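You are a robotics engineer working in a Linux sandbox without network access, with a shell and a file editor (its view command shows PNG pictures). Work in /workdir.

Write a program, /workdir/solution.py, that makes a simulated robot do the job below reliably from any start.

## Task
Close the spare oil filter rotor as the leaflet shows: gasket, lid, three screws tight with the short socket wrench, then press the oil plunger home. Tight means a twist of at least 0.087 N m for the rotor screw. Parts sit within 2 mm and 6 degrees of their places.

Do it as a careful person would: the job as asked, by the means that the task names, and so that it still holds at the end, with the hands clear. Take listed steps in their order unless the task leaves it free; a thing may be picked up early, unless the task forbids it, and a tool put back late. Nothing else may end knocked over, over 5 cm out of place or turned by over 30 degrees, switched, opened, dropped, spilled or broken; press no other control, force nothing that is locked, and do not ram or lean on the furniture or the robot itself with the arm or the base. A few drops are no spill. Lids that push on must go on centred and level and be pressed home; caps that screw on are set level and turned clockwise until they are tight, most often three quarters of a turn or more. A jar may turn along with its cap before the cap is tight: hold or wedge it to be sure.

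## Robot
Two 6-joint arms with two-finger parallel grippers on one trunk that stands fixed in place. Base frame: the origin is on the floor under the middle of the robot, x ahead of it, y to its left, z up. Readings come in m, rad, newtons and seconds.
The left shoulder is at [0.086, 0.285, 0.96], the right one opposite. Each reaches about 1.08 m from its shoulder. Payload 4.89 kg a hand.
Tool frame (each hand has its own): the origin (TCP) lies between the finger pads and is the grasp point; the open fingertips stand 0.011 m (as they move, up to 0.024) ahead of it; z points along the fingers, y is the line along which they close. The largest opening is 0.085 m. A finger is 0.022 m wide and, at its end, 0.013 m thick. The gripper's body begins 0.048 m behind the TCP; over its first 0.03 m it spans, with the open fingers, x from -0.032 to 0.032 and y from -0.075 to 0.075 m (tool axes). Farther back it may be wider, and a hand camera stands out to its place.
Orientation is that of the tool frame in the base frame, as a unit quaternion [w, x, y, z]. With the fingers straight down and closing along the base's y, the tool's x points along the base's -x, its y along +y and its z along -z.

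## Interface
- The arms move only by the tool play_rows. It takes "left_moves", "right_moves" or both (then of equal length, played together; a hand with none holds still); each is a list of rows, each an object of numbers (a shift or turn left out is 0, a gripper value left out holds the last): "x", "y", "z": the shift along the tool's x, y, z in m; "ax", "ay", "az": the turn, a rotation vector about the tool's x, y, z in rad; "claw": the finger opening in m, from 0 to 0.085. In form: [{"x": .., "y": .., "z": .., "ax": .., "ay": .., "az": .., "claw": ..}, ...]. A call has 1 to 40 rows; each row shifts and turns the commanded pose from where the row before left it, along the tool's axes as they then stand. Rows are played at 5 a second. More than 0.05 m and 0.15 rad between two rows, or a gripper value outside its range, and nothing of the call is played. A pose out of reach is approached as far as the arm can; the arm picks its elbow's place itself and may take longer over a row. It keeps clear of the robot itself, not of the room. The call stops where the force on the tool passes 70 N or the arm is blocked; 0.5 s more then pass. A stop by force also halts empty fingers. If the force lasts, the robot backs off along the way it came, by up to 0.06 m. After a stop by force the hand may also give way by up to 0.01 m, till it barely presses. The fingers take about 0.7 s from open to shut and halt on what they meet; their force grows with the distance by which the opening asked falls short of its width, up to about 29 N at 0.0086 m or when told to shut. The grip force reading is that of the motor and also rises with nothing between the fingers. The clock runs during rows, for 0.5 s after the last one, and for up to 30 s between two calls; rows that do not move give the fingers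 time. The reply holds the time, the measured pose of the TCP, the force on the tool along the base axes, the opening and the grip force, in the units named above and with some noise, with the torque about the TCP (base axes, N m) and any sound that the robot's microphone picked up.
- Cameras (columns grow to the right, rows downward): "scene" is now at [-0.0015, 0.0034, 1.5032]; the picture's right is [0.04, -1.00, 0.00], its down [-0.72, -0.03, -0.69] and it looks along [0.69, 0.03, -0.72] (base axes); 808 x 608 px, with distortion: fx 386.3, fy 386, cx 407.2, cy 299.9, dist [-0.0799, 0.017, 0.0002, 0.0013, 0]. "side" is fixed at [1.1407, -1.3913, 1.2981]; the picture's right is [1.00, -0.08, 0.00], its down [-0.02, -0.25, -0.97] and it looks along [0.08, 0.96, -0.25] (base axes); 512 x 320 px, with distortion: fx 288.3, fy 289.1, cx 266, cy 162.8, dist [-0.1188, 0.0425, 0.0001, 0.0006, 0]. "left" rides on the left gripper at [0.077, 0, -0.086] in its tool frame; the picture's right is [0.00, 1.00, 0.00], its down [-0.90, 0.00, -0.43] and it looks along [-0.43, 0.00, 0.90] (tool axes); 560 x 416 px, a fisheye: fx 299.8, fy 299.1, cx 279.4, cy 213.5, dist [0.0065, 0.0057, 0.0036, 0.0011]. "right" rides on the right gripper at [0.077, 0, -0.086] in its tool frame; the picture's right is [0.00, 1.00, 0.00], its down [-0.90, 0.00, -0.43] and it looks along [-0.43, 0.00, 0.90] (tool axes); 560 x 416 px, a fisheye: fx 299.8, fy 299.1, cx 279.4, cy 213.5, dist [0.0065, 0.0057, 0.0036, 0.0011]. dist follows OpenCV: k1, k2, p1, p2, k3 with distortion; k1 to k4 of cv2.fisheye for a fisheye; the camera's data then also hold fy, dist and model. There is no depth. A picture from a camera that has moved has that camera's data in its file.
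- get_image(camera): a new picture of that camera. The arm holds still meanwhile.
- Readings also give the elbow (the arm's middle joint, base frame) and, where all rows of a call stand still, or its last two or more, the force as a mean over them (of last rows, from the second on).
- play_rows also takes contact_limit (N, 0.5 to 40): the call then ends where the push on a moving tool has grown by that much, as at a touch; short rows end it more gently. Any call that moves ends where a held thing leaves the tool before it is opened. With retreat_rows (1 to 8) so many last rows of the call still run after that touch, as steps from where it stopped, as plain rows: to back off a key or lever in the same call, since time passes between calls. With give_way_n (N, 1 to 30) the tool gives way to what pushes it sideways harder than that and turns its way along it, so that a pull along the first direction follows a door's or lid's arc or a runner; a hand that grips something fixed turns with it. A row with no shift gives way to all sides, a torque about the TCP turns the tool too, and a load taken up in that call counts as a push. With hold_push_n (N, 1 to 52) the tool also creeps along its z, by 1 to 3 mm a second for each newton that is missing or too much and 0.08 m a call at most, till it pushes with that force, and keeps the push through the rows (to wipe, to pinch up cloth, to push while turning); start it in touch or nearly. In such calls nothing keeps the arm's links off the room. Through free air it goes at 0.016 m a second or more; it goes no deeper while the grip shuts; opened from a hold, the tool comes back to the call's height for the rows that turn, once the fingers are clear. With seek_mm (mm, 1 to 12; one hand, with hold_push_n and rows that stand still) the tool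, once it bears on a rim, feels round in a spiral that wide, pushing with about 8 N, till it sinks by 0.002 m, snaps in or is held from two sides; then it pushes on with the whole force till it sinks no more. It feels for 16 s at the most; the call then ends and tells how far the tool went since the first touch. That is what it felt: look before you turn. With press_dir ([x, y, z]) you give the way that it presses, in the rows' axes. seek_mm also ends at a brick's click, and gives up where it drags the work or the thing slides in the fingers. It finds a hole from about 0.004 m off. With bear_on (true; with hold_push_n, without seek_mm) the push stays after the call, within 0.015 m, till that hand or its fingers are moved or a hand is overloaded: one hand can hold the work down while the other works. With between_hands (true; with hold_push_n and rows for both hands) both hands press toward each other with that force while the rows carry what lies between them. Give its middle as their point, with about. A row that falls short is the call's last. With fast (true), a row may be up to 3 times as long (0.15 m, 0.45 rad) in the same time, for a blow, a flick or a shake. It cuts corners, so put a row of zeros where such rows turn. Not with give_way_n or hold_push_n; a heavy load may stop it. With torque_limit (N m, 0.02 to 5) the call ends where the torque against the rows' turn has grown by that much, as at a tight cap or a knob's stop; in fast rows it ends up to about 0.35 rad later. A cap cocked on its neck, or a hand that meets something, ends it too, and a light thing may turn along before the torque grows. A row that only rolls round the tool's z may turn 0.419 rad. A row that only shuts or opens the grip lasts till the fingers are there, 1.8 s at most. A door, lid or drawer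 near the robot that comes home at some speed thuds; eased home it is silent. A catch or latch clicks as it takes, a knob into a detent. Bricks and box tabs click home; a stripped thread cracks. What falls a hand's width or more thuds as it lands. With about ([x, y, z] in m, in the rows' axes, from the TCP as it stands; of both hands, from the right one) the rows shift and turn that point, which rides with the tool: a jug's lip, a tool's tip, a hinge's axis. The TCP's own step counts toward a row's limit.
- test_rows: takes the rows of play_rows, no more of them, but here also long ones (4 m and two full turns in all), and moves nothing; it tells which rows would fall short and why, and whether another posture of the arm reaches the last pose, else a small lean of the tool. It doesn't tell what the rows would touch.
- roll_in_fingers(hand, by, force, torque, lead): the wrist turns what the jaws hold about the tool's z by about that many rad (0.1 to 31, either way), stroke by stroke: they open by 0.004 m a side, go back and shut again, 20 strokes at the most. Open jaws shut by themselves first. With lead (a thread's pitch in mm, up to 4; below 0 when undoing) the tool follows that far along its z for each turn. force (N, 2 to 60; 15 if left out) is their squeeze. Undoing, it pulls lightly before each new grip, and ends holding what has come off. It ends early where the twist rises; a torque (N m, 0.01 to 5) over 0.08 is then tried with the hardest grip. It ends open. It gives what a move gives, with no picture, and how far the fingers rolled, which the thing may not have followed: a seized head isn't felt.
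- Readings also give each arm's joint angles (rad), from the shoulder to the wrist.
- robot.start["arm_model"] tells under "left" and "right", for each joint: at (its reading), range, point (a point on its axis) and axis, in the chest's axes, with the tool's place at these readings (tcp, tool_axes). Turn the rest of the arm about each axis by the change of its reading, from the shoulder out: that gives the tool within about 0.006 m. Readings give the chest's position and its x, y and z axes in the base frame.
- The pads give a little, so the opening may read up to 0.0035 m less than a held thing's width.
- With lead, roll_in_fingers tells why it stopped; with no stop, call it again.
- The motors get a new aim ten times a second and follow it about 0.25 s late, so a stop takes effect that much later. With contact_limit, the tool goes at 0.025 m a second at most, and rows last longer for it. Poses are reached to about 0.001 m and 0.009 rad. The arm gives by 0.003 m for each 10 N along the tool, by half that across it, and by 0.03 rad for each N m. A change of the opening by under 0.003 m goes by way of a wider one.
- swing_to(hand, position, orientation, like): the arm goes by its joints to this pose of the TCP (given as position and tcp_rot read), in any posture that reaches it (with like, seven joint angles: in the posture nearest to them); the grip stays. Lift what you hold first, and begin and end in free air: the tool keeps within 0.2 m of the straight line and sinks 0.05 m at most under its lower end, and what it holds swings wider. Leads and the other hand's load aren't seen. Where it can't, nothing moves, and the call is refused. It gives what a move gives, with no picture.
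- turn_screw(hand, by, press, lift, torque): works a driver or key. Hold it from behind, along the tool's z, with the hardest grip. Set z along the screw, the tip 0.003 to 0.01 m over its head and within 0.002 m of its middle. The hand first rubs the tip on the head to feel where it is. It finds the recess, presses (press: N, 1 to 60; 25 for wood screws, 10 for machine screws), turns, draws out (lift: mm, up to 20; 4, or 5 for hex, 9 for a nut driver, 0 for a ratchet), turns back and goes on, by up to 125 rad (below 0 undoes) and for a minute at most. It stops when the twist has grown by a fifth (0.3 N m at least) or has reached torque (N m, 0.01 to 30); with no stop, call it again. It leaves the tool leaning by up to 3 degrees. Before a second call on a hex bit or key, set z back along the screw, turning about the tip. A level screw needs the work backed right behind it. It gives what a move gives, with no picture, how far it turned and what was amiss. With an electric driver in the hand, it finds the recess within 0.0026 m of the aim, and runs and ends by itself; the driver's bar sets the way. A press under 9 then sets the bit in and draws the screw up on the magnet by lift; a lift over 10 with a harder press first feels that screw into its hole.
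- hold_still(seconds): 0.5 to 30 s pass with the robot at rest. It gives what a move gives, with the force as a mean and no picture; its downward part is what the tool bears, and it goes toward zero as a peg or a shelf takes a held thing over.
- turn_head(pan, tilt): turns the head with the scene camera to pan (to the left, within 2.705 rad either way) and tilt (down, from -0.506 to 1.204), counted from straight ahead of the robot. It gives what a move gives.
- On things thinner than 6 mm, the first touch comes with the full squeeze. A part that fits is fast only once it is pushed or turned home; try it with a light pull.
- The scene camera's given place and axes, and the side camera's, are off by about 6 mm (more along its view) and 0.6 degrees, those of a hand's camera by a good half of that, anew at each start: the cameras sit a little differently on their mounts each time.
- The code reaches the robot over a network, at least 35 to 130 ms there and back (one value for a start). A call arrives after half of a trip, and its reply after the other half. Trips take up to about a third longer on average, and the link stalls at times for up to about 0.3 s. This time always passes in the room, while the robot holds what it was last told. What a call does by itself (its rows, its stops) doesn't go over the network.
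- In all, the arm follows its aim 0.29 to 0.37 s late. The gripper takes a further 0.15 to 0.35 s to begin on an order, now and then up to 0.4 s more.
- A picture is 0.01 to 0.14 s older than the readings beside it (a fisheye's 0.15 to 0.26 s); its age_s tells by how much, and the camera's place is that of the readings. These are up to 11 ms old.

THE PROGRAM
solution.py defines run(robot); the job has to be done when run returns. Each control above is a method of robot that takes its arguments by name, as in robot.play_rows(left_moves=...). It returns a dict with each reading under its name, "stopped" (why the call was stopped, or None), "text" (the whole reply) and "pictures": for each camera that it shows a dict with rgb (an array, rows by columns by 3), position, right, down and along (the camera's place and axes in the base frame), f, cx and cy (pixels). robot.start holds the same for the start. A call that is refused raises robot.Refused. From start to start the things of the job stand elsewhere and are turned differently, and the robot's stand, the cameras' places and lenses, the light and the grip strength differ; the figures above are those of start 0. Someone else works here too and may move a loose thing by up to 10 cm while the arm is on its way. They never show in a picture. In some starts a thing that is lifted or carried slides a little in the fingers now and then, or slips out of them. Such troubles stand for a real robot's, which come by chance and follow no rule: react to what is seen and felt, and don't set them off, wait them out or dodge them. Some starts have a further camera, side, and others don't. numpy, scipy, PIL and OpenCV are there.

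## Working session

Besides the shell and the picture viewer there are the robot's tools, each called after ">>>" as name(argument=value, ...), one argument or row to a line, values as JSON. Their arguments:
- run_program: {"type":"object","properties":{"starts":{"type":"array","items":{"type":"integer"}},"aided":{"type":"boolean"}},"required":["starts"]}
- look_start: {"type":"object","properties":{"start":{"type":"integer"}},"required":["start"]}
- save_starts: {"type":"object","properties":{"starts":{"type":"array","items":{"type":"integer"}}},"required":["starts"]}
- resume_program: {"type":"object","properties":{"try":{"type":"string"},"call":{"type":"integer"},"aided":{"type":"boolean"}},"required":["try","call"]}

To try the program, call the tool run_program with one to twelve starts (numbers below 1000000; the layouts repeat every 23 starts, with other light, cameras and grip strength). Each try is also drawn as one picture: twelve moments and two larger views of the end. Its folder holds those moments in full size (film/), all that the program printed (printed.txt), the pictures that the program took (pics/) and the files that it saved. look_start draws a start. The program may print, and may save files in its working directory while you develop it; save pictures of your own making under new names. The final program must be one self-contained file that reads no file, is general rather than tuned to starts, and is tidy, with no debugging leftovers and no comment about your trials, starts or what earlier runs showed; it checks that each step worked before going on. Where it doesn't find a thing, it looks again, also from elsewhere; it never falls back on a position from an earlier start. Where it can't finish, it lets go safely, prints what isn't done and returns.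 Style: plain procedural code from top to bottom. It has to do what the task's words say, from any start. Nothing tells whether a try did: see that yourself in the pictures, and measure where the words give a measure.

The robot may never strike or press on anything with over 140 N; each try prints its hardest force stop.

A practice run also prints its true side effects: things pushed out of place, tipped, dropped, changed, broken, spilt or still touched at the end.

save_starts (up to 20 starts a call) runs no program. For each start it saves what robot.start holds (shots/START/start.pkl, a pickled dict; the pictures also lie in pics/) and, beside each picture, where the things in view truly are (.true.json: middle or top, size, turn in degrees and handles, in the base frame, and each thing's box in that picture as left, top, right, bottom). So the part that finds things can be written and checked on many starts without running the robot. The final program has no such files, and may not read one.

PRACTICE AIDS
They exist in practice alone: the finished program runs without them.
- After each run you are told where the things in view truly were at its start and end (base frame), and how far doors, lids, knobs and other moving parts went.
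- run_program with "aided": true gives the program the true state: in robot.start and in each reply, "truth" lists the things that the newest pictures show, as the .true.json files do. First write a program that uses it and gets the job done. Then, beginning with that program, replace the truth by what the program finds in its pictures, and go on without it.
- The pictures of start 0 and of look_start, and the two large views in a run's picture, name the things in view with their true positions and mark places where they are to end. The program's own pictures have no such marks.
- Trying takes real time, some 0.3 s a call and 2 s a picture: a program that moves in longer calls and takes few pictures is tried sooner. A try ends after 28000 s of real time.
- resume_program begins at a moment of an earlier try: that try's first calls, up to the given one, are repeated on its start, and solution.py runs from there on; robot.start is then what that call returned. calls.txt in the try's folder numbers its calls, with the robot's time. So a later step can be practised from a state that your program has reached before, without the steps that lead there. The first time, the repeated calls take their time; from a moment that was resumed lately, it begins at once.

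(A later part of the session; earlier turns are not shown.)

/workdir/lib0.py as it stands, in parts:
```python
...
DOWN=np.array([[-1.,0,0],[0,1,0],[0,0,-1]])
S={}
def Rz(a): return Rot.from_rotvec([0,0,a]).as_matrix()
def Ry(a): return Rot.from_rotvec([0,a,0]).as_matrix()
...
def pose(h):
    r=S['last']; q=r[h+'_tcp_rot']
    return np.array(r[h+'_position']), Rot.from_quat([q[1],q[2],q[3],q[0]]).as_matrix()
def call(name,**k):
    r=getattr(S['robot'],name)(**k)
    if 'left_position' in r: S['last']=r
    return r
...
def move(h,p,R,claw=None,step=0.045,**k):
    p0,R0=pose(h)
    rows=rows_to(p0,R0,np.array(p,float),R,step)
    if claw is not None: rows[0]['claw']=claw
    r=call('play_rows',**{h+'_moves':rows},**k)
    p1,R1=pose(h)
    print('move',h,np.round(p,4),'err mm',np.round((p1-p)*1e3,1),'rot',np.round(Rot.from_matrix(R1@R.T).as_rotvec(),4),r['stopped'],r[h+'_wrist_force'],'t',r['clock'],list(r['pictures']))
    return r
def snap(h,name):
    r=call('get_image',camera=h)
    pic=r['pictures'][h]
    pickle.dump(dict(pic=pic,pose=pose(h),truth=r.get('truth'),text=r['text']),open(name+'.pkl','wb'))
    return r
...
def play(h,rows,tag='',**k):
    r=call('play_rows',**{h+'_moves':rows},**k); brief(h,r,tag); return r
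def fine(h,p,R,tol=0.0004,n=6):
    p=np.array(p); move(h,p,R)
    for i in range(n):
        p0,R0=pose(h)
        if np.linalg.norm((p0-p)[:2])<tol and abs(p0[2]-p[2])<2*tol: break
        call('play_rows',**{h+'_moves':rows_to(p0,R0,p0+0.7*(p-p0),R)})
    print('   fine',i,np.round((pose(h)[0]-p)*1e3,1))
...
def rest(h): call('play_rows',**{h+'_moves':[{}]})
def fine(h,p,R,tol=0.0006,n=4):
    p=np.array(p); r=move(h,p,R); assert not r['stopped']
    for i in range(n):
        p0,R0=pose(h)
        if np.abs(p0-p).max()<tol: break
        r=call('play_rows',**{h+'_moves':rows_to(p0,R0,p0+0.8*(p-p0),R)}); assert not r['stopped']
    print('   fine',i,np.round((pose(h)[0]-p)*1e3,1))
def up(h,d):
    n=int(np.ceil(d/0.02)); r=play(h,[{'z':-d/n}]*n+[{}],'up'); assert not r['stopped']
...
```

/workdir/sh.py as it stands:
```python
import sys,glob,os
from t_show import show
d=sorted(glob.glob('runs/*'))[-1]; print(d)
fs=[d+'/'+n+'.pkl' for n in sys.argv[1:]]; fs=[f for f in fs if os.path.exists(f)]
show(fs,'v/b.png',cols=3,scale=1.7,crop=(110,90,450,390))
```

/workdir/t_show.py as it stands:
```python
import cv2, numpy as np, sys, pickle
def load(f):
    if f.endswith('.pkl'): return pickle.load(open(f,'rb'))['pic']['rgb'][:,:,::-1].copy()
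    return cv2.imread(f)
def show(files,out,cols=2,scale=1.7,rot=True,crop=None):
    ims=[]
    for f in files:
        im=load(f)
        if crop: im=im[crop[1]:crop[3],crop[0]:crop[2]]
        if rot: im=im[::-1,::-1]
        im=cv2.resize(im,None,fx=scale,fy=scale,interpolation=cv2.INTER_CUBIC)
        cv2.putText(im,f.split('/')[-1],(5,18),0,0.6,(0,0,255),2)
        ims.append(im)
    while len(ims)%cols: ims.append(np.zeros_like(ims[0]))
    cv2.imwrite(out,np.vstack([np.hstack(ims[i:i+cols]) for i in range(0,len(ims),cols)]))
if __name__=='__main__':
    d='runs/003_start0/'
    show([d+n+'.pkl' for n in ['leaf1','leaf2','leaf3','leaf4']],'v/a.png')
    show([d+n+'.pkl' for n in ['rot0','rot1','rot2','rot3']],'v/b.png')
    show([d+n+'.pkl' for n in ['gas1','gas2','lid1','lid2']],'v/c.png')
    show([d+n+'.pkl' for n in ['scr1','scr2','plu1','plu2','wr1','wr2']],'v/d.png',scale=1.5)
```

```bash
cd /workdir && cut -c1-260 runs/015_start0/printed.txt; python sh.py a0 a1 a2 a3 a4 a5
```

```text
back t 173.3 [0.7169, 0.0464, 0.9267] [-0.002, 0.966, -0.257, 0.0] F [0.6, -0.1, -1.2] T [-0.02, 0.01, -0.03] w 0.0116 28.9 []
move right [0.721  0.0458 0.9267] err mm [-0.3 -0.2  0.7] rot [0.0015 0.0058 0.0083] None [-0.3, -0.4, -0.8] t 174.2 []
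   trim 0 [-0.3 -0.2  0.7]
   truth [(' screw', [0.721, 0.094, 0.8], 179.0, 0), (' screw', [0.721, 0.046, 0.8], -94.0, 0), ('wrench', [0.721, 0.045, 0.875], -114.0, 1)]
seat t 175.9 [0.721, 0.0458, 0.9233] [0.0, 0.967, -0.253, -0.003] F [-1.0, -1.2, 8.1] T [-0.07, 0.11, -0.03] w 0.0116 28.4 []
turn t 181.8 [0.7211, 0.0457, 0.9225] [0.001, 0.965, 0.263, -0.002] F [-0.5, -0.3, 5.0] T [-0.03, 0.13, 0.01] w 0.0116 29.3 []
   truth [('or lid', [0.735, 0.07, 0.8], -90.0, 0), (' screw', [0.721, 0.094, 0.8], 179.0, 0), (' screw', [0.721, 0.046, 0.799], -34.0, 0), ('wrench', [0.722, 0.046, 0.87], -54.0, 1)]
back t 186.0 [0.7208, 0.0448, 0.9272] [0.002, 0.967, -0.255, 0.0] F [0.3, 0.4, -1.0] T [0.01, 0.03, -0.02] w 0.0116 28.6 []
move right [0.721  0.0458 0.9272] err mm [-0.4  0.2  0.4] rot [0.0063 0.0004 0.    ] None [0.2, 0.1, -0.2] t 187.0 []
   trim 0 [-0.4  0.2  0.4]
   truth [(' screw', [0.721, 0.094, 0.8], 179.0, 0), (' screw', [0.721, 0.046, 0.799], -34.0, 0), ('wrench', [0.721, 0.046, 0.875], -115.0, 1)]
seat t 188.6 [0.7206, 0.0459, 0.9224] [-0.002, 0.967, -0.255, -0.001] F [-0.7, -0.7, 7.4] T [-0.07, 0.1, 0.02] w 0.0116 28.5 []
turn t 194.6 [0.7212, 0.0455, 0.9217] [-0.001, 0.965, 0.262, 0.0] F [-0.6, -0.8, 3.1] T [-0.09, 0.04, 0.04] w 0.0116 28.7 []
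   truth [('or lid', [0.735, 0.07, 0.8], -90.0, 0), (' screw', [0.721, 0.094, 0.8], 179.0, 0), (' screw', [0.721, 0.046, 0.798], 31.0, 0), ('wrench', [0.722, 0.046, 0.869], -55.0, 1)]
back t 198.6 [0.7202, 0.0469, 0.9262] [-0.001, 0.966, -0.257, 0.001] F [1.0, -0.4, -1.6] T [0.0, 0.01, -0.01] w 0.0116 28.7 []
move right [0.721  0.0458 0.9262] err mm [0.3 0.1 0.8] rot [0.0015 0.0058 0.0063] None [-1.0, 0.4, -0.8] t 199.5 []
   trim 0 [0.3 0.1 0.8]
   truth [(' screw', [0.721, 0.094, 0.8], 179.0, 0), (' screw', [0.721, 0.046, 0.798], 31.0, 0), ('wrench', [0.721, 0.046, 0.875], -114.0, 0)]
seat t 201.2 [0.7215, 0.0463, 0.9218] [0.0, 0.967, -0.254, -0.003] F [-0.2, -0.4, 6.6] T [-0.03, 0.17, 0.04] w 0.0116 28.4 []
turn t 207.1 [0.7218, 0.0459, 0.9211] [-0.001, 0.965, 0.263, -0.005] F [-0.8, 0.2, 5.9] T [-0.05, 0.14, 0.06] w 0.0116 29.0 []
   truth [('or lid', [0.735, 0.071, 0.8], -90.0, 0), (' screw', [0.721, 0.094, 0.8], 179.0, 0), (' screw', [0.721, 0.046, 0.798], 94.0, 0), ('wrench', [0.722, 0.046, 0.868], -54.0, 0)]
back t 211.1 [0.7219, 0.0458, 0.9261] [-0.001, 0.966, -0.257, -0.002] F [1.2, -0.4, 0.2] T [-0.02, -0.02, 0.0] w 0.0116 29.1 []
move right [0.721  0.0458 0.9261] err mm [ 0.  -0.2  0.5] rot [-0.0034  0.003   0.    ] None [0.6, -0.5, -0.5] t 212.1 []
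   trim 0 [ 0.  -0.2  0.5]
   truth [(' screw', [0.721, 0.094, 0.8], 179.0, 0), (' screw', [0.721, 0.046, 0.798], 94.0, 0), ('wrench', [0.721, 0.045, 0.874], -115.0, 1)]
seat t 213.7 [0.7207, 0.0458, 0.9212] [0.002, 0.968, -0.253, 0.0] F [0.0, -1.5, 7.8] T [0.01, 0.12, 0.0] w 0.0116 28.9 []
turn t 220.0 [0.7209, 0.0459, 0.9204] [0.001, 0.965, 0.262, 0.0] F [0.7, -0.5, 4.8] T [-0.03, -0.08, 0.01] w 0.0116 28.3 []
   truth [('or lid', [0.735, 0.071, 0.8], -90.0, 0), (' screw', [0.721, 0.094, 0.8], 179.0, 0), (' screw', [0.721, 0.046, 0.797], 155.0, 0), ('wrench', [0.721, 0.046, 0.868], -54.0, 1)]
back t 224.1 [0.721, 0.0456, 0.926] [0.001, 0.967, -0.256, 0.002] F [0.7, -0.2, -1.5] T [0.0, 0.0, 0.01] w 0.0116 29.0 []
move right [0.721  0.0458 0.926 ] err mm [-0.5  0.1 -1. ] rot [-0.0023  0.0068  0.    ] None [-0.1, -0.2, -0.6] t 225.1 []
   trim 1 [-0.1 -0.3 -0.4]
   truth [(' screw', [0.721, 0.094, 0.8], 179.0, 0), (' screw', [0.721, 0.046, 0.797], 155.0, 0), ('wrench', [0.721, 0.046, 0.873], -115.0, 1)]
seat t 227.7 [0.7209, 0.0456, 0.9203] [-0.004, 0.967, -0.256, 0.0] F [-1.0, -0.4, 7.6] T [-0.08, 0.11, -0.04] w 0.0116 28.7 []
turn t 233.7 [0.721, 0.0458, 0.9197] [0.002, 0.965, 0.261, 0.002] F [-1.1, -2.2, 6.6] T [-0.12, 0.14, 0.01] w 0.0116 29.0 []
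   truth [('or lid', [0.735, 0.071, 0.8], -90.0, 0), (' screw', [0.721, 0.094, 0.8], 179.0, 0), (' screw', [0.721, 0.046, 0.796], -141.0, 0), ('wrench', [0.722, 0.046, 0.867], -55.0, 0)]
back t 237.6 [0.7211, 0.0465, 0.9246] [-0.003, 0.967, -0.256, 0.001] F [-0.6, -0.7, -0.9] T [-0.03, -0.01, 0.03] w 0.0119 28.8 []
move right [0.721  0.0458 0.9246] err mm [ 0.  -0.4 -0.7] rot [ 0.0019 -0.0005 -0.0024] None [-0.5, 0.2, -1.5] t 238.6 []
   trim 0 [ 0.  -0.4 -0.7]
   truth [(' screw', [0.721, 0.094, 0.8], 179.0, 0), (' screw', [0.721, 0.046, 0.796], -141.0, 0), ('wrench', [0.721, 0.046, 0.868], -115.0, 0)]
seat t 240.3 [0.7215, 0.0464, 0.9235] [0.0, 0.966, -0.257, 0.0] F [0.1, 1.1, 3.9] T [0.08, 0.03, 0.04] w 0.0119 28.8 []
turn t 246.5 [0.7207, 0.0455, 0.9181] [0.0, 0.959, 0.282, 0.001] F [-0.1, -0.1, -1.5] T [0.04, -0.03, -0.03] w 0.0119 28.9 ['stopped in row 26 (right hand): the torque grew by the amount asked; the commanded pose is now the measured one']
   truth [('or lid', [0.735, 0.07, 0.8], -90.0, 0), (' screw', [0.721, 0.094, 0.8], 179.0, 0), ('wrench', [0.721, 0.046, 0.862], -52.0, 0)]
[0.0, 0.03, -0.05]
[-0.02, 0.01, -0.01]
[-0.02, 0.02, -0.01]
[-0.01, 0.01, -0.02]
[-0.04, 0.03, 0.03]
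runs/015_start0
```

```bash
cd /workdir && tail -1 runs/015_start0/calls.txt; cat lib0.py > solution.py && cat >> solution.py <<'EOF'
def tr(name,h='right'):
    r=call('get_image',camera=h); print('   truth',[(t['name'][-6:],t['centre'],t['yaw'],t['tilt']) for t in r['truth'] if any(n in t['name'] for n in name) and t['centre'][2]>0.77])
def yaw(h):
    p,R=pose(h); return np.arctan2(-R[0,1],R[1,1])
def run(robot):
    S['robot']=robot; S['last']=robot.start
    h='right'
    c=np.array([0.735,0.070,0.792])
    hole=c+[-0.014,-0.02425,0]
    r=play(h,[{'z':-0.004}]*2+[{}]*2,'lift'); tr(['wrench','screw'],'left')
    r=play(h,[{'az':-np.pi/9}]*9,'back')
    p,R=pose(h); R=Rz(yaw(h))@DOWN
    fine(h,[hole[0],hole[1],p[2]],R); tr(['wrench','screw'],'left')
    r=play(h,[{}]*4,'seat',hold_push_n=6); tr(['wrench','screw'],'left')
    r=play(h,[{'az':0.04}]*40,'turn',hold_push_n=6,torque_limit=0.12); tr(['wrench','screw','lid'],'left')
    for k in range(30):
        r=call('play_rows',right_moves=[{'az':0.03},{}])
        T=[call('hold_still',seconds=0.5)['right_wrist_torque'][2] for i in range(3)]
        print(k,round(np.degrees(yaw(h)),1),r['right_wrist_torque'][2],T,S['last']['right_position'],S['last']['right_gripper_width'],[l for l in r['text'].split('\n') if not l.startswith(('left','right','chest','head','clock'))])
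        if k%5==4: tr(['wrench','screw','lid'],'left')
EOF
```

```text
216 252.2 s hold_still
```

>>> resume_program(
  try="015_start0",
  call=216,
  aided=true,
)

```text
start 0: the program ran to its end; ended at 394 s after 135 calls; force stops 0; side effects: of wrench is still touched; picture: runs/016_start0/film.png
truly, at the start (base frame, m): rotor gasket middle [0.675, 0.23, 0.753], turned -65.0 degrees; rotor lid middle [0.83, 0.254, 0.752], turned -74.0 degrees; rotor screw middle [0.613, 0.144, 0.748], turned -158.0 degrees; rotor screw middle [0.764, -0.12, 0.748], turned 34.0 degrees; rotor screw middle [0.627, 0.026, 0.748], turned 7.0 degrees; oil plunger middle [0.747, -0.076, 0.751], turned -95.0 degrees; short socket wrench middle [0.8, -0.13, 0.807], turned 0.0 degrees
truly, at the end (base frame, m): rotor gasket middle [0.736, 0.07, 0.793], turned -88.0 degrees; rotor lid middle [0.736, 0.07, 0.8], turned -90.0 degrees; rotor screw middle [0.721, 0.094, 0.8], turned 178.0 degrees; rotor screw middle [0.764, -0.12, 0.748], turned 34.0 degrees; oil plunger middle [0.747, -0.076, 0.751], turned -95.0 degrees; short socket wrench middle [0.721, 0.046, 0.861], turned 77.0 degrees; oil filter leaflet middle [0.957, -0.039, 0.873], turned -94.0 degrees; clogged air filter middle [0.79, -0.355, 0.775], turned -90.0 degrees
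 0.17 [0.14, 0.1, 0.08] [0.7211, 0.0459, 0.922] 0.012 []
   truth [('or lid', [0.736, 0.07, 0.8], -90.0, 0), (' screw', [0.721, 0.094, 0.8], 179.0, 0), ('wrench', [0.721, 0.046, 0.861], 118.0, 0)]
5 19.9 0.23 [0.16, 0.13, 0.14] [0.721, 0.0458, 0.922] 0.012 []
6 18.4 0.22 [0.12, 0.13, 0.08] [0.721, 0.0458, 0.922] 0.012 []
7 16.6 0.22 [0.17, 0.14, 0.13] [0.721, 0.0458, 0.922] 0.012 []
8 14.8 0.29 [0.13, 0.11, 0.11] [0.721, 0.0458, 0.922] 0.012 []
9 13.3 0.28 [0.17, 0.18, 0.18] [0.721, 0.0457, 0.922] 0.012 []
   truth [('or lid', [0.736, 0.07, 0.8], -90.0, 0), (' screw', [0.721, 0.094, 0.8], 179.0, 0), ('wrench', [0.721, 0.046, 0.861], 110.0, 0)]
10 11.4 0.25 [0.18, 0.18, 0.13] [0.721, 0.0457, 0.922] 0.012 []
11 9.8 0.31 [0.21, 0.22, 0.2] [0.7211, 0.0457, 0.922] 0.012 []
12 8.0 0.26 [0.19, 0.18, 0.15] [0.7211, 0.0457, 0.922] 0.012 []
13 6.3 0.31 [0.23, 0.17, 0.21] [0.7211, 0.0457, 0.922] 0.012 []
14 4.4 0.34 [0.18, 0.17, 0.19] [0.7211, 0.0457, 0.922] 0.012 []
   truth [('or lid', [0.736, 0.07, 0.8], -90.0, 0), (' screw', [0.721, 0.094, 0.8], 179.0, 0), ('wrench', [0.721, 0.046, 0.861], 102.0, 0)]
15 2.7 0.32 [0.27, 0.18, 0.22] [0.7211, 0.0457, 0.922] 0.012 []
16 1.1 0.31 [0.24, 0.2, 0.24] [0.7211, 0.0457, 0.922] 0.012 []
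17 -0.3 0.34 [0.27, 0.27, 0.26] [0.7211, 0.0457, 0.922] 0.012 []
18 -2.1 0.34 [0.25, 0.3, 0.22] [0.7211, 0.0457, 0.922] 0.012 []
19 -4.0 0.41 [0.29, 0.3, 0.28] [0.7211, 0.0457, 0.922] 0.012 []
   truth [('or lid', [0.736, 0.07, 0.8], -90.0, 0), (' screw', [0.721, 0.094, 0.8], 179.0, 0), ('wrench', [0.721, 0.046, 0.861], 94.0, 0)]
20 -5.7 0.42 [0.3, 0.31, 0.32] [0.7211, 0.0457, 0.922] 0.012 []
21 -7.5 0.4 [0.33, 0.3, 0.3] [0.7212, 0.0457, 0.922] 0.012 []
22 -9.1 0.37 [0.16, 0.19, 0.22] [0.7212, 0.0457, 0.922] 0.012 []
23 -10.9 0.49 [0.34, 0.28, 0.3] [0.7212, 0.0457, 0.922] 0.012 []
24 -12.4 0.42 [0.31, 0.32, 0.32] [0.721, 0.0456, 0.922] 0.012 []
   truth [('or lid', [0.736, 0.07, 0.8], -90.0, 0), (' screw', [0.721, 0.094, 0.8], 179.0, 0), ('wrench', [0.721, 0.046, 0.861], 85.0, 0)]
25 -14.3 0.43 [0.38, 0.37, 0.35] [0.7211, 0.0456, 0.922] 0.012 []
26 -15.7 0.46 [0.41, 0.35, 0.36] [0.7211, 0.0456, 0.922] 0.012 []
27 -17.5 0.46 [0.38, 0.37, 0.38] [0.7211, 0.0456, 0.922] 0.012 []
28 -19.3 0.5 [0.38, 0.41, 0.36] [0.7212, 0.0456, 0.922] 0.0118 []
29 -21.2 0.49 [0.41, 0.41, 0.43] [0.7212, 0.0456, 0.922] 0.0123 []
   truth [('or lid', [0.736, 0.07, 0.8], -90.0, 0), (' screw', [0.721, 0.094, 0.8], 178.0, 0), ('wrench', [0.721, 0.046, 0.861], 77.0, 0)]
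```

```bash
cd /workdir && cut -c1-260 runs/016_start0/printed.txt
```

```text
lift t 252.8 [0.7206, 0.0446, 0.9328] [0.001, 0.959, 0.283, 0.0] F [0.1, -1.1, -1.1] T [0.01, -0.02, -0.02] w 0.012 28.9 []
   truth [(' screw', [0.721, 0.094, 0.8], 179.0, 0), (' screw', [0.721, 0.046, 0.796], -49.0, 0), ('wrench', [0.721, 0.045, 0.872], -52.0, 0)]
back t 255.4 [0.721, 0.0459, 0.9327] [0.001, -0.283, 0.959, -0.001] F [0.6, 0.3, -1.5] T [-0.01, 0.01, -0.02] w 0.012 28.9 []
move right [0.721  0.0458 0.9327] err mm [0.  0.1 0. ] rot [-0.0014 -0.0025 -0.0019] None [-0.6, 0.3, -0.8] t 256.4 []
   trim 0 [0.  0.1 0. ]
   truth [(' screw', [0.721, 0.094, 0.8], 179.0, 0), (' screw', [0.721, 0.046, 0.796], -49.0, 0), ('wrench', [0.721, 0.046, 0.872], 128.0, 0)]
seat t 258.1 [0.7211, 0.0459, 0.9227] [0.001, -0.282, 0.959, -0.001] F [0.3, 0.2, -1.0] T [0.07, -0.01, -0.01] w 0.012 29.1 []
   truth [(' screw', [0.721, 0.094, 0.8], 179.0, 0), ('wrench', [0.721, 0.046, 0.862], 128.0, 0)]
turn t 259.4 [0.721, 0.0458, 0.922] [0.002, -0.263, 0.965, 0.0] F [0.4, 0.8, -0.7] T [0.01, -0.04, -0.02] w 0.012 28.4 ['stopped in row 3 (right hand): the torque grew by the amount asked; the commanded pose is now the measured one']
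   truth [('or lid', [0.735, 0.07, 0.8], -90.0, 0), (' screw', [0.721, 0.094, 0.8], 179.0, 0), ('wrench', [0.721, 0.046, 0.861], 126.0, 0)]
0 29.0 0.1 [0.05, 0.05, 0.07] [0.7211, 0.0459, 0.922] 0.012 []
1 27.1 0.2 [0.1, 0.12, 0.1] [0.7211, 0.0459, 0.922] 0.012 []
2 25.3 0.17 [0.11, 0.12, 0.1] [0.7211, 0.0459, 0.922] 0.012 []
3 23.4 0.13 [0.07, 0.12, 0.12] [0.7211, 0.0459, 0.922] 0.012 []
4 21.8 0.17 [0.14, 0.1, 0.08] [0.7211, 0.0459, 0.922] 0.012 []
   truth [('or lid', [0.736, 0.07, 0.8], -90.0, 0), (' screw', [0.721, 0.094, 0.8], 179.0, 0), ('wrench', [0.721, 0.046, 0.861], 118.0, 0)]
5 19.9 0.23 [0.16, 0.13, 0.14] [0.721, 0.0458, 0.922] 0.012 []
6 18.4 0.22 [0.12, 0.13, 0.08] [0.721, 0.0458, 0.922] 0.012 []
7 16.6 0.22 [0.17, 0.14, 0.13] [0.721, 0.0458, 0.922] 0.012 []
8 14.8 0.29 [0.13, 0.11, 0.11] [0.721, 0.0458, 0.922] 0.012 []
9 13.3 0.28 [0.17, 0.18, 0.18] [0.721, 0.0457, 0.922] 0.012 []
   truth [('or lid', [0.736, 0.07, 0.8], -90.0, 0), (' screw', [0.721, 0.094, 0.8], 179.0, 0), ('wrench', [0.721, 0.046, 0.861], 110.0, 0)]
10 11.4 0.25 [0.18, 0.18, 0.13] [0.721, 0.0457, 0.922] 0.012 []
11 9.8 0.31 [0.21, 0.22, 0.2] [0.7211, 0.0457, 0.922] 0.012 []
12 8.0 0.26 [0.19, 0.18, 0.15] [0.7211, 0.0457, 0.922] 0.012 []
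13 6.3 0.31 [0.23, 0.17, 0.21] [0.7211, 0.0457, 0.922] 0.012 []
14 4.4 0.34 [0.18, 0.17, 0.19] [0.7211, 0.0457, 0.922] 0.012 []
   truth [('or lid', [0.736, 0.07, 0.8], -90.0, 0), (' screw', [0.721, 0.094, 0.8], 179.0, 0), ('wrench', [0.721, 0.046, 0.861], 102.0, 0)]
15 2.7 0.32 [0.27, 0.18, 0.22] [0.7211, 0.0457, 0.922] 0.012 []
16 1.1 0.31 [0.24, 0.2, 0.24] [0.7211, 0.0457, 0.922] 0.012 []
17 -0.3 0.34 [0.27, 0.27, 0.26] [0.7211, 0.0457, 0.922] 0.012 []
18 -2.1 0.34 [0.25, 0.3, 0.22] [0.7211, 0.0457, 0.922] 0.012 []
19 -4.0 0.41 [0.29, 0.3, 0.28] [0.7211, 0.0457, 0.922] 0.012 []
   truth [('or lid', [0.736, 0.07, 0.8], -90.0, 0), (' screw', [0.721, 0.094, 0.8], 179.0, 0), ('wrench', [0.721, 0.046, 0.861], 94.0, 0)]
20 -5.7 0.42 [0.3, 0.31, 0.32] [0.7211, 0.0457, 0.922] 0.012 []
21 -7.5 0.4 [0.33, 0.3, 0.3] [0.7212, 0.0457, 0.922] 0.012 []
22 -9.1 0.37 [0.16, 0.19, 0.22] [0.7212, 0.0457, 0.922] 0.012 []
23 -10.9 0.49 [0.34, 0.28, 0.3] [0.7212, 0.0457, 0.922] 0.012 []
24 -12.4 0.42 [0.31, 0.32, 0.32] [0.721, 0.0456, 0.922] 0.012 []
   truth [('or lid', [0.736, 0.07, 0.8], -90.0, 0), (' screw', [0.721, 0.094, 0.8], 179.0, 0), ('wrench', [0.721, 0.046, 0.861], 85.0, 0)]
25 -14.3 0.43 [0.38, 0.37, 0.35] [0.7211, 0.0456, 0.922] 0.012 []
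26 -15.7 0.46 [0.41, 0.35, 0.36] [0.7211, 0.0456, 0.922] 0.012 []
27 -17.5 0.46 [0.38, 0.37, 0.38] [0.7211, 0.0456, 0.922] 0.012 []
28 -19.3 0.5 [0.38, 0.41, 0.36] [0.7212, 0.0456, 0.922] 0.0118 []
29 -21.2 0.49 [0.41, 0.41, 0.43] [0.7212, 0.0456, 0.922] 0.0123 []
   truth [('or lid', [0.736, 0.07, 0.8], -90.0, 0), (' screw', [0.721, 0.094, 0.8], 178.0, 0), ('wrench', [0.721, 0.046, 0.861], 77.0, 0)]
```

```bash
cd /workdir && tail -1 runs/016_start0/calls.txt; cat lib0.py > solution.py && cat >> solution.py <<'EOF'
def tr(name,h='right'):
    r=call('get_image',camera=h); print('   truth',[(t['name'][-6:],t['centre'],t['yaw'],t['tilt']) for t in r['truth'] if any(n in t['name'] for n in name) and t['centre'][2]>0.77])
def yaw(h):
    p,R=pose(h); return np.arctan2(-R[0,1],R[1,1])
def run(robot):
    S['robot']=robot; S['last']=robot.start
    h='right'
    for k in range(16):
        r=call('play_rows',right_moves=[{'az':0.04}]*3)
        T=[call('hold_still',seconds=0.5)['right_wrist_torque'][2] for i in range(1)]
        print(k,round(np.degrees(yaw(h)),1),r['right_wrist_torque'][2],T,S['last']['right_position'],S['last']['right_gripper_width'],[l for l in r['text'].split('\n') if not l.startswith(('left','right','chest','head','clock'))])
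        if k%4==3: tr(['wrench','screw','lid'],'left')
    r=play(h,[{'az':-0.04}]*3+[{'z':-0.004}]*4+[{}]*2,'lift'); tr(['wrench','screw'],'left')
EOF
```

```text
351 393.9 s get_image
```

>>> resume_program(
  try="016_start0",
  call=351,
  aided=true,
)

```text
start 0: the program ran to its end; ended at 436 s after 38 calls; force stops 0; side effects: of wrench is still touched; picture: runs/017_start0/film.png
truly, at the start (base frame, m): rotor gasket middle [0.675, 0.23, 0.753], turned -65.0 degrees; rotor lid middle [0.83, 0.254, 0.752], turned -74.0 degrees; rotor screw middle [0.613, 0.144, 0.748], turned -158.0 degrees; rotor screw middle [0.764, -0.12, 0.748], turned 34.0 degrees; rotor screw middle [0.627, 0.026, 0.748], turned 7.0 degrees; oil plunger middle [0.747, -0.076, 0.751], turned -95.0 degrees; short socket wrench middle [0.8, -0.13, 0.807], turned 0.0 degrees
truly, at the end (base frame, m): rotor lid middle [0.736, 0.07, 0.8], turned -90.0 degrees; rotor screw middle [0.721, 0.094, 0.8], turned 178.0 degrees; rotor screw middle [0.764, -0.12, 0.748], turned 34.0 degrees; oil plunger middle [0.747, -0.076, 0.751], turned -95.0 degrees; short socket wrench middle [0.721, 0.046, 0.861], turned -10.0 degrees; oil filter leaflet middle [0.957, -0.039, 0.873], turned -94.0 degrees; clogged air filter middle [0.79, -0.355, 0.775], turned -90.0 degrees
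0 -28.0 0.58 [0.48] [0.7212, 0.0458, 0.922] 0.0124 []
1 -34.7 0.63 [0.51] [0.7212, 0.0462, 0.9219] 0.0124 []
2 -41.4 0.65 [0.58] [0.7211, 0.0459, 0.9219] 0.0127 []
3 -48.7 0.72 [0.59] [0.7211, 0.0458, 0.9219] 0.0127 []
   truth [('or lid', [0.736, 0.07, 0.8], -90.0, 0), (' screw', [0.721, 0.094, 0.8], 178.0, 0), ('wrench', [0.721, 0.046, 0.861], 51.0, 0)]
4 -55.5 0.79 [0.78] [0.721, 0.0458, 0.9219] 0.0132 []
5 -62.3 0.83 [0.71] [0.721, 0.0458, 0.9219] 0.0146 []
6 -69.5 0.9 [0.73] [0.7209, 0.0459, 0.9219] 0.016 []
7 -76.4 0.91 [0.79] [0.7211, 0.0459, 0.9219] 0.0172 []
   truth [('or lid', [0.736, 0.07, 0.8], -90.0, 0), (' screw', [0.721, 0.094, 0.8], 178.0, 0), ('wrench', [0.721, 0.046, 0.861], 34.0, 0)]
8 -83.0 0.95 [0.78] [0.721, 0.0459, 0.922] 0.0181 []
9 -90.0 1.02 [0.88] [0.7209, 0.046, 0.9219] 0.0188 []
10 -97.2 1.02 [0.77] [0.7212, 0.0462, 0.922] 0.0191 []
11 -103.6 1.08 [0.94] [0.7209, 0.046, 0.9219] 0.0211 []
   truth [('or lid', [0.736, 0.07, 0.8], -90.0, 0), (' screw', [0.721, 0.094, 0.8], 178.0, 0), ('wrench', [0.721, 0.046, 0.861], 13.0, 0)]
12 -110.5 1.19 [1.11] [0.7209, 0.0463, 0.9218] 0.0228 []
13 -117.6 1.17 [1.03] [0.7209, 0.0463, 0.9218] 0.0228 []
14 -124.2 1.28 [1.05] [0.7209, 0.0462, 0.922] 0.0228 []
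15 -131.1 1.27 [1.21] [0.7209, 0.0463, 0.922] 0.0234 []
   truth [('or lid', [0.736, 0.07, 0.8], -90.0, 0), (' screw', [0.721, 0.094, 0.8], 178.0, 0), ('wrench', [0.721, 0.046, 0.861], -10.0, 0)]
lift t 435.9 [0.7214, 0.046, 0.9323] [0.001, 0.885, 0.466, 0.0] F [-3.1, -0.1, -18.3] T [0.0, 0.03, 0.9] w 0.0202 28.4 []
   truth [(' screw', [0.721, 0.094, 0.8], 178.0, 0), ('wrench', [0.721, 0.046, 0.861], -10.0, 0)]
```

```bash
cd /workdir && cat t_list.py && python - <<'EOF'
import json,glob,numpy as np
for s in range(23):
    T={}
    for n in list(range(s,40,23)):
      for f in glob.glob(f'shots/{n}/pics/*.true.json'):
        for t in json.load(open(f))['things']:
            T[(t['name'],tuple(np.round(t['centre'][:2],2)))]=t
    g=[t for t in T.values() if t['name']=='rotor gasket'][0]; d=np.array(g['centre'][:2])-[0.675,0.23]
    out=f'{s:2d} d={d.round(2)} '
    for t in sorted(T.values(),key=lambda t:t['name']):
        n=t['name']
        if n in('rotor gasket','short socket wrench','wing nut'): continue
        c=np.array(t['centre'][:2])-d
        ab={'rotor lid':'L','rotor screw':'s','oil plunger':'P','oil filter leaflet':'LF','clogged air filter':'AF','air cleaner cover':'AC','air cleaner leaflet':'LF2'}.get(n,n)
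        out+=f"{ab}({c[0]:.3f},{c[1]:.3f}"+(f",{t['yaw']:.0f}" if 'LF' in ab else '')+") "
    print(out)
EOF
```

```text
import pickle, json, glob, numpy as np
s=pickle.load(open('shots/1/start.pkl','rb')); print(s['text'])
for i in range(40):
    s=pickle.load(open(f'shots/{i}/start.pkl','rb'))
    th={}
    for f in glob.glob(f'shots/{i}/pics/*.true.json'):
        for t in json.load(open(f))['things']:
            th[(t['name'],tuple(t['centre']))]=t
    print(i, list(s['pictures']), s['left_position'], s['right_position'], s['chest position'], s.get('head pan, tilt'), s['pictures']['scene']['position'])
    if i<26:
      for k in sorted(th): print('    ',k,th[k]['yaw'],th[k]['tilt'],th[k]['size'],th[k]['foot_top_z'])
 0 d=[0. 0.] AF(0.790,-0.355) P(0.747,-0.076) L(0.830,0.254) s(0.613,0.144) s(0.764,-0.120) s(0.627,0.026) 
 1 d=[0.05 0.  ] AF(0.790,-0.355) P(0.752,-0.216) L(0.787,0.197) s(0.672,-0.229) s(0.624,0.038) s(0.624,0.155) 
 2 d=[0. 0.] AF(0.790,-0.355) P(0.717,-0.072) L(0.804,0.284) s(0.672,0.149) s(0.840,0.020) s(0.764,-0.130) 
 3 d=[ 0.  -0.1] AC(0.735,-0.520) AF(0.790,-0.355) LF(0.966,0.165,-93) P(0.651,0.075) L(0.801,0.217) s(0.746,-0.047) s(0.731,-0.010) s(0.866,-0.097) 
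 4 d=[0. 0.] AC(0.735,-0.520) AF(0.790,-0.355) P(0.759,-0.050) L(0.827,0.225) s(0.638,0.053) s(0.615,-0.197) 
 5 d=[0. 0.] AC(0.735,-0.520) AF(0.790,-0.355) P(0.741,-0.063) L(0.790,0.198) s(0.720,-0.024) s(0.727,-0.217) s(0.647,0.039) 
 6 d=[ 0.   -0.05] AC(0.735,-0.520) LF2(0.976,-0.520,-90) AF(0.790,-0.355) P(0.675,0.042) L(0.795,0.234) s(0.783,-0.026) s(0.626,0.151) s(0.641,0.005) 
 7 d=[ 0.   -0.15] P(0.651,-0.277) L(0.813,0.306) s(0.617,0.114) s(0.706,0.015) 
 8 d=[ 0.  -0.1] AC(0.735,-0.520) AF(0.790,-0.355) LF(0.976,0.070,-90) P(0.777,-0.013) L(0.795,0.247) s(0.631,0.320) s(0.647,-0.253) s(0.733,-0.038) 
 9 d=[ 0.05 -0.05] AC(0.735,-0.520) AF(0.790,-0.355) P(0.748,-0.069) L(0.793,0.164) s(0.647,0.091) s(0.658,0.062) s(0.618,-0.029) 
10 d=[0.   0.05] AC(0.735,-0.520) LF2(0.976,-0.520,-90) AF(0.790,-0.355) P(0.733,-0.016) L(0.716,0.352) s(0.702,-0.119) s(0.809,0.066) s(0.773,-0.033) 
11 d=[0. 0.] AC(0.735,-0.520) LF2(0.976,-0.520,-90) AF(0.790,-0.355) LF(0.976,0.070,-90) P(0.740,-0.034) L(0.809,0.360) s(0.653,0.076) s(0.653,-0.210) s(0.838,0.049) 
12 d=[0.05 0.  ] P(0.837,0.010) L(0.791,0.279) s(0.714,-0.111) s(0.797,-0.020) s(0.623,0.118) 
13 d=[0.05 0.  ] P(0.759,-0.074) L(0.801,0.192) s(0.641,0.032) s(0.628,0.119) 
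14 d=[0. 0.] AF(0.790,-0.355) P(0.703,0.022) L(0.782,0.309) s(0.671,0.153) s(0.642,-0.009) s(0.719,-0.130) 
15 d=[ 0.   -0.15] AC(0.735,-0.520) LF2(0.976,-0.520,-90) AF(0.790,-0.355) LF(0.944,-0.021,-88) P(0.643,-0.233) L(0.872,0.270) s(0.714,-0.091) s(0.717,-0.051) s(0.655,0.004) 
16 d=[0.05 0.05] AC(0.735,-0.520) AF(0.790,-0.355) P(0.797,0.128) L(0.782,0.210) s(0.655,0.062) s(0.819,-0.023) s(0.689,-0.194) 
17 d=[ 0.  -0.1] AC(0.735,-0.520) AF(0.790,-0.355) LF(0.961,0.116,-87) P(0.651,0.024) L(0.635,0.111) s(0.747,-0.071) s(0.721,-0.143) s(0.821,0.064) 
18 d=[ 0.05 -0.05] AC(0.735,-0.520) AF(0.790,-0.355) P(0.633,0.117) L(0.780,0.221) s(0.642,-0.198) s(0.640,-0.121) 
19 d=[0. 0.] AF(0.790,-0.355) P(0.643,0.100) L(0.800,0.324) s(0.644,-0.195) 
20 d=[ 0.  -0.1] AC(0.735,-0.520) AF(0.790,-0.355) LF(0.948,0.078,-85) P(0.744,-0.077) L(0.635,0.113) s(0.806,-0.051) s(0.752,0.164) s(0.730,-0.257) 
21 d=[ 0.   -0.05] AC(0.735,-0.520) AF(0.790,-0.355) P(0.817,-0.040) L(0.794,0.233) s(0.715,-0.022) 
22 d=[ 0.   -0.15] AC(0.735,-0.520) AF(0.790,-0.355) P(0.647,-0.209) L(0.795,0.306) s(0.623,0.067) s(0.752,-0.059) s(0.769,-0.232) 
```

```bash
cd /workdir; cat lib0.py > solution.py && cat >> solution.py <<'EOF'
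def tr(name,h='right'):
    r=call('get_image',camera=h); print('   truth',[(t['name'][-6:],t['centre'],t['yaw'],t['tilt'],t['foot_top_z']) for t in r['truth'] if any(n in t['name'] for n in name)])
def run(robot):
    S['robot']=robot; S['last']=robot.start
    h='right'
    c=np.array([0.735,0.070,0.792])
    R=Ry(-0.3)@DOWN
    top=np.array([0.747,-0.076,0.762])
    g=top+[0,0,-0.009]-R[:,2]*0.024
    move(h,g-R[:,2]*0.12,R,claw=0.03); rest(h); snap(h,'p0'); tr(['plunger'])
    move(h,g-R[:,2]*0.02,R); rest(h); snap(h,'p1'); tr(['plunger'])
    fine(h,g,R); snap(h,'p2'); tr(['plunger'])
    play(h,[{'claw':0.0}],'grip'); snap(h,'p3'); tr(['plunger'])
    off=pose(h)[0]-top
    r=move(h,g+[0,0,0.1],R,step=0.02); snap(h,'p4'); tr(['plunger'])
    t=np.array([0.735,0.0705,0.812+0.022+0.004])
    move(h,t+off+[0,0,0.02],R); fine(h,t+off,R); snap(h,'p5'); tr(['plunger'])
    d=R.T@[0,0,-1]
    for i in range(16):
        r=play(h,[dict(zip('xyz',d*0.0013)),{},{}],'down'); 
        if i%3==2: tr(['plunger'])
        if r['right_wrist_force'][2]>25: break
    snap(h,'p6'); tr(['plunger','lid'])
    play(h,[{'claw':0.03}],'open'); tr(['plunger','lid'])
    move(h,pose(h)[0]+[0,0,0.03],R); move(h,c+[0,0,0.075],DOWN,claw=0.0); snap(h,'p7'); tr(['plunger','lid'])
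    play(h,[{'z':0.002}]*15,'down',contact_limit=3)
    for f in (10,20,35):
        play(h,[{}]*8,'press',hold_push_n=f); tr(['plunger','lid'])
    up(h,0.04); snap(h,'p8'); tr(['plunger','lid'])
EOF
```

```text
(no output)
```

>>> resume_program(
  try="009_start0",
  call=109,
  aided=true,
)

```text
start 0: the program ran to its end; ended at 164 s after 64 calls; force stops 0; side effects: none; picture: runs/018_start0/film.png
truly, at the start (base frame, m): rotor gasket middle [0.675, 0.23, 0.753], turned -65.0 degrees; rotor lid middle [0.83, 0.254, 0.752], turned -74.0 degrees; rotor screw middle [0.613, 0.144, 0.748], turned -158.0 degrees; rotor screw middle [0.764, -0.12, 0.748], turned 34.0 degrees; rotor screw middle [0.627, 0.026, 0.748], turned 7.0 degrees; oil plunger middle [0.747, -0.076, 0.751], turned -95.0 degrees; short socket wrench middle [0.8, -0.13, 0.807], turned 0.0 degrees
truly, at the end (base frame, m): rotor gasket middle [0.736, 0.07, 0.793], turned -89.0 degrees; rotor lid middle [0.735, 0.071, 0.8], turned -90.0 degrees; rotor screw middle [0.721, 0.094, 0.8], turned 179.0 degrees; rotor screw middle [0.764, -0.12, 0.748], turned 34.0 degrees; rotor screw middle [0.721, 0.046, 0.8], turned -31.0 degrees; oil plunger middle [0.735, 0.071, 0.813], turned -96.0 degrees; short socket wrench middle [0.8, -0.13, 0.807], turned 0.0 degrees; oil filter leaflet middle [0.957, -0.039, 0.873], turned -94.0 degrees; clogged air filter middle [0.79, -0.355, 0.775], turned -90.0 degrees
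.6 []
down t 144.0 [0.7271, 0.0702, 0.8376] [0.15, -0.003, 0.989, 0.004] F [-1.2, -1.6, 8.0] T [-0.06, -0.04, -0.01] w 0.0149 28.8 []
down t 145.3 [0.7271, 0.0702, 0.8376] [0.151, -0.003, 0.988, 0.005] F [-1.8, -1.2, 9.3] T [-0.03, -0.02, -0.01] w 0.0149 29.1 []
   truth [('lunger', [0.734, 0.071, 0.813], -96.0, 0, [0.802, 0.824])]
down t 146.8 [0.7272, 0.0703, 0.8376] [0.151, -0.002, 0.988, 0.004] F [-1.3, -1.6, 11.6] T [-0.04, -0.03, -0.01] w 0.0149 28.8 []
   truth [('or lid', [0.735, 0.071, 0.8], -90.0, 0, [0.788, 0.812]), ('lunger', [0.735, 0.071, 0.813], -96.0, 0, [0.802, 0.824])]
open t 148.8 [0.7271, 0.0702, 0.8376] [0.152, -0.003, 0.988, 0.005] F [0.1, 0.9, 0.5] T [0.0, -0.03, 0.0] w 0.0297 0.0 []
   truth [('or lid', [0.735, 0.071, 0.8], -90.0, 0, [0.788, 0.812]), ('lunger', [0.735, 0.071, 0.813], -96.0, 0, [0.802, 0.824])]
move right [0.7271 0.0702 0.8676] err mm [-1.3 -0.2 -5.5] rot [ 0.0003  0.0029 -0.002 ] None [0.9, 0.3, 0.5] t 149.9 []
move right [0.735 0.07  0.867] err mm [ 0.8  0.2 -0.2] rot [-0.008 -0.002  0.   ] None [0.3, 0.2, -0.8] t 151.2 []
   truth [('or lid', [0.735, 0.071, 0.8], -90.0, 0, [0.788, 0.812]), ('lunger', [0.735, 0.071, 0.813], -96.0, 0, [0.802, 0.824])]
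down t 154.5 [0.7364, 0.0698, 0.8475] [0.001, 0.001, 1.0, -0.003] F [1.4, -0.7, 0.6] T [0.01, -0.01, 0.01] w 0.0 24.0 ["stopped in row 12 (right hand): the force on the tool changed by as much as was asked; the commanded pose now lies on the row's line, as far along as the tool got"]
press t 156.8 [0.7369, 0.0698, 0.8474] [0.001, 0.001, 1.0, -0.002] F [-2.2, -1.1, 9.2] T [0.03, 0.08, 0.01] w 0.0 19.2 []
   truth [('or lid', [0.735, 0.071, 0.8], -90.0, 0, [0.788, 0.812]), ('lunger', [0.735, 0.071, 0.813], -96.0, 0, [0.802, 0.824])]
press t 159.3 [0.7369, 0.0699, 0.8472] [0.002, 0.0, 1.0, -0.001] F [-5.6, -3.1, 21.1] T [-0.01, 0.19, 0.01] w 0.0 18.7 []
   truth [('or lid', [0.736, 0.071, 0.8], -90.0, 0, [0.788, 0.812]), ('lunger', [0.736, 0.071, 0.813], -96.0, 0, [0.801, 0.824])]
press t 161.8 [0.7369, 0.0699, 0.8471] [0.003, 0.0, 1.0, -0.001] F [-8.7, -6.2, 33.9] T [-0.06, 0.27, 0.02] w 0.0 19.3 []
   truth [('or lid', [0.736, 0.071, 0.8], -90.0, 0, [0.788, 0.812]), ('lunger', [0.736, 0.071, 0.812], -96.0, 0, [0.801, 0.824])]
up t 163.2 [0.736, 0.0699, 0.8686] [0.003, 0.0, 1.0, -0.001] F [-0.1, -1.3, -0.2] T [-0.01, 0.02, 0.02] w 0.0 23.7 []
   truth [('or lid', [0.735, 0.071, 0.8], -90.0, 0, [0.788, 0.812]), ('lunger', [0.735, 0.071, 0.813], -96.0, 0, [0.802, 0.824])]
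```

```bash
cd /workdir; cut -c1-260 runs/018_start0/printed.txt;  python sh.py p0 p1 p2 p3 p5 p6 p7 p8
```

```text
move right [ 0.7044 -0.076   0.8906] err mm [-0.3  0.4 -1.6] rot [ 0.0003  0.0009 -0.002 ] None [-0.1, -0.8, 0.2] t 109.4 []
   truth [('lunger', [0.747, -0.076, 0.751], -95.0, 0, [0.74, 0.762])]
move right [ 0.734 -0.076  0.795] err mm [2.2 0.5 0.5] rot [ 0.0003  0.0029 -0.002 ] None [-0.5, 0.4, 0.4] t 111.9 []
   truth [('lunger', [0.747, -0.076, 0.751], -95.0, 0, [0.74, 0.762])]
move right [ 0.7399 -0.076   0.7759] err mm [-1.4 -0.8  0.1] rot [-0.0009 -0.0033  0.0059] None [0.3, -0.5, -0.6] t 114.0 []
   trim 2 [-0.4  0.1  0.3]
   truth [('lunger', [0.747, -0.076, 0.751], -95.0, 0, [0.74, 0.762])]
grip t 117.5 [0.7396, -0.0769, 0.776] [0.152, 0.001, 0.988, -0.001] F [0.0, -0.3, 0.2] T [-0.01, -0.02, 0.0] w 0.0149 28.7 []
   truth [('lunger', [0.747, -0.077, 0.751], -96.0, 0, [0.74, 0.762])]
move right [ 0.7399 -0.076   0.8759] err mm [-0.  -0.2  0.7] rot [ 0.0003  0.0029 -0.002 ] None [0.0, -0.3, -0.5] t 119.5 []
   truth [('lunger', [0.747, -0.076, 0.851], -96.0, 0, [0.84, 0.862])]
move right [0.7276 0.0696 0.872 ] err mm [-0.3  1.  -0. ] rot [-0.0009  0.0009  0.0059] None [-1.2, 0.1, -0.2] t 121.5 []
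move right [0.7276 0.0696 0.852 ] err mm [-0.3 -0.9 -0.7] rot [-0.0017  0.0009 -0.0023] None [-0.2, 0.1, -0.6] t 122.5 []
   trim 2 [ 0.5  0.  -0.4]
   truth [('lunger', [0.735, 0.07, 0.826], -95.0, 1, [0.815, 0.837])]
down t 126.0 [0.7273, 0.0696, 0.8505] [0.149, -0.003, 0.989, 0.004] F [0.1, 1.4, -0.3] T [0.01, 0.01, 0.0] w 0.0149 28.7 []
down t 127.3 [0.7271, 0.0693, 0.8493] [0.149, -0.003, 0.989, 0.004] F [0.4, -0.8, -0.5] T [-0.01, 0.0, 0.02] w 0.0149 28.6 []
down t 128.7 [0.7271, 0.0695, 0.8482] [0.149, -0.003, 0.989, 0.004] F [-0.5, -0.7, 0.1] T [-0.03, 0.01, 0.02] w 0.0149 28.0 []
   truth [('lunger', [0.734, 0.07, 0.823], -95.0, 1, [0.812, 0.834])]
down t 130.1 [0.7273, 0.0694, 0.8471] [0.149, -0.003, 0.989, 0.005] F [0.6, 0.1, 2.1] T [0.0, -0.03, 0.0] w 0.0149 28.9 []
down t 131.5 [0.7274, 0.0696, 0.8466] [0.149, -0.003, 0.989, 0.005] F [1.2, 1.2, 2.3] T [0.02, -0.04, -0.01] w 0.0149 28.6 []
down t 132.8 [0.7271, 0.0703, 0.8444] [0.149, -0.003, 0.989, 0.004] F [0.6, -0.6, -0.7] T [-0.03, 0.03, 0.02] w 0.0149 28.6 []
   truth [('lunger', [0.734, 0.071, 0.819], -95.0, 1, [0.808, 0.83])]
down t 134.3 [0.727, 0.0701, 0.8425] [0.149, -0.003, 0.989, 0.004] F [-0.6, -0.7, 0.0] T [-0.02, 0.0, 0.01] w 0.0149 28.9 []
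down t 135.7 [0.7272, 0.0702, 0.8415] [0.149, -0.003, 0.989, 0.004] F [-0.3, 0.0, -0.4] T [-0.01, 0.0, -0.03] w 0.0149 28.7 []
down t 137.0 [0.7274, 0.0702, 0.8405] [0.149, -0.003, 0.989, 0.004] F [0.1, 0.0, 0.1] T [0.01, 0.01, 0.0] w 0.0149 29.3 []
   truth [('lunger', [0.734, 0.071, 0.815], -95.0, 1, [0.804, 0.826])]
down t 138.5 [0.7272, 0.0703, 0.8394] [0.149, -0.003, 0.989, 0.004] F [-0.3, 0.8, -0.6] T [-0.02, 0.01, 0.01] w 0.0149 28.7 []
down t 139.8 [0.727, 0.0704, 0.8389] [0.149, -0.003, 0.989, 0.004] F [-0.1, 1.5, 1.5] T [-0.01, -0.02, 0.02] w 0.0149 28.3 []
down t 141.2 [0.7271, 0.0701, 0.8377] [0.149, -0.003, 0.989, 0.004] F [-0.5, -0.3, 2.8] T [-0.08, -0.03, -0.03] w 0.0149 28.5 ['heard: snap']
   truth [('lunger', [0.734, 0.07, 0.813], -96.0, 0, [0.802, 0.824])]
down t 142.6 [0.7271, 0.0701, 0.8377] [0.149, -0.003, 0.989, 0.004] F [-0.4, -0.2, 3.8] T [-0.04, -0.01, -0.01] w 0.0149 28.6 []
down t 144.0 [0.7271, 0.0702, 0.8376] [0.15, -0.003, 0.989, 0.004] F [-1.2, -1.6, 8.0] T [-0.06, -0.04, -0.01] w 0.0149 28.8 []
down t 145.3 [0.7271, 0.0702, 0.8376] [0.151, -0.003, 0.988, 0.005] F [-1.8, -1.2, 9.3] T [-0.03, -0.02, -0.01] w 0.0149 29.1 []
   truth [('lunger', [0.734, 0.071, 0.813], -96.0, 0, [0.802, 0.824])]
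down t 146.8 [0.7272, 0.0703, 0.8376] [0.151, -0.002, 0.988, 0.004] F [-1.3, -1.6, 11.6] T [-0.04, -0.03, -0.01] w 0.0149 28.8 []
   truth [('or lid', [0.735, 0.071, 0.8], -90.0, 0, [0.788, 0.812]), ('lunger', [0.735, 0.071, 0.813], -96.0, 0, [0.802, 0.824])]
open t 148.8 [0.7271, 0.0702, 0.8376] [0.152, -0.003, 0.988, 0.005] F [0.1, 0.9, 0.5] T [0.0, -0.03, 0.0] w 0.0297 0.0 []
   truth [('or lid', [0.735, 0.071, 0.8], -90.0, 0, [0.788, 0.812]), ('lunger', [0.735, 0.071, 0.813], -96.0, 0, [0.802, 0.824])]
move right [0.7271 0.0702 0.8676] err mm [-1.3 -0.2 -5.5] rot [ 0.0003  0.0029 -0.002 ] None [0.9, 0.3, 0.5] t 149.9 []
move right [0.735 0.07  0.867] err mm [ 0.8  0.2 -0.2] rot [-0.008 -0.002  0.   ] None [0.3, 0.2, -0.8] t 151.2 []
   truth [('or lid', [0.735, 0.071, 0.8], -90.0, 0, [0.788, 0.812]), ('lunger', [0.735, 0.071, 0.813], -96.0, 0, [0.802, 0.824])]
down t 154.5 [0.7364, 0.0698, 0.8475] [0.001, 0.001, 1.0, -0.003] F [1.4, -0.7, 0.6] T [0.01, -0.01, 0.01] w 0.0 24.0 ["stopped in row 12 (right hand): the force on the tool changed by as much as was asked; the commanded pose now lies on the row's line, as far
press t 156.8 [0.7369, 0.0698, 0.8474] [0.001, 0.001, 1.0, -0.002] F [-2.2, -1.1, 9.2] T [0.03, 0.08, 0.01] w 0.0 19.2 []
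   truth [('or lid', [0.735, 0.071, 0.8], -90.0, 0, [0.788, 0.812]), ('lunger', [0.735, 0.071, 0.813], -96.0, 0, [0.802, 0.824])]
press t 159.3 [0.7369, 0.0699, 0.8472] [0.002, 0.0, 1.0, -0.001] F [-5.6, -3.1, 21.1] T [-0.01, 0.19, 0.01] w 0.0 18.7 []
   truth [('or lid', [0.736, 0.071, 0.8], -90.0, 0, [0.788, 0.812]), ('lunger', [0.736, 0.071, 0.813], -96.0, 0, [0.801, 0.824])]
press t 161.8 [0.7369, 0.0699, 0.8471] [0.003, 0.0, 1.0, -0.001] F [-8.7, -6.2, 33.9] T [-0.06, 0.27, 0.02] w 0.0 19.3 []
   truth [('or lid', [0.736, 0.071, 0.8], -90.0, 0, [0.788, 0.812]), ('lunger', [0.736, 0.071, 0.812], -96.0, 0, [0.801, 0.824])]
up t 163.2 [0.736, 0.0699, 0.8686] [0.003, 0.0, 1.0, -0.001] F [-0.1, -1.3, -0.2] T [-0.01, 0.02, 0.02] w 0.0 23.7 []
   truth [('or lid', [0.735, 0.071, 0.8], -90.0, 0, [0.788, 0.812]), ('lunger', [0.735, 0.071, 0.813], -96.0, 0, [0.802, 0.824])]
runs/018_start0
```

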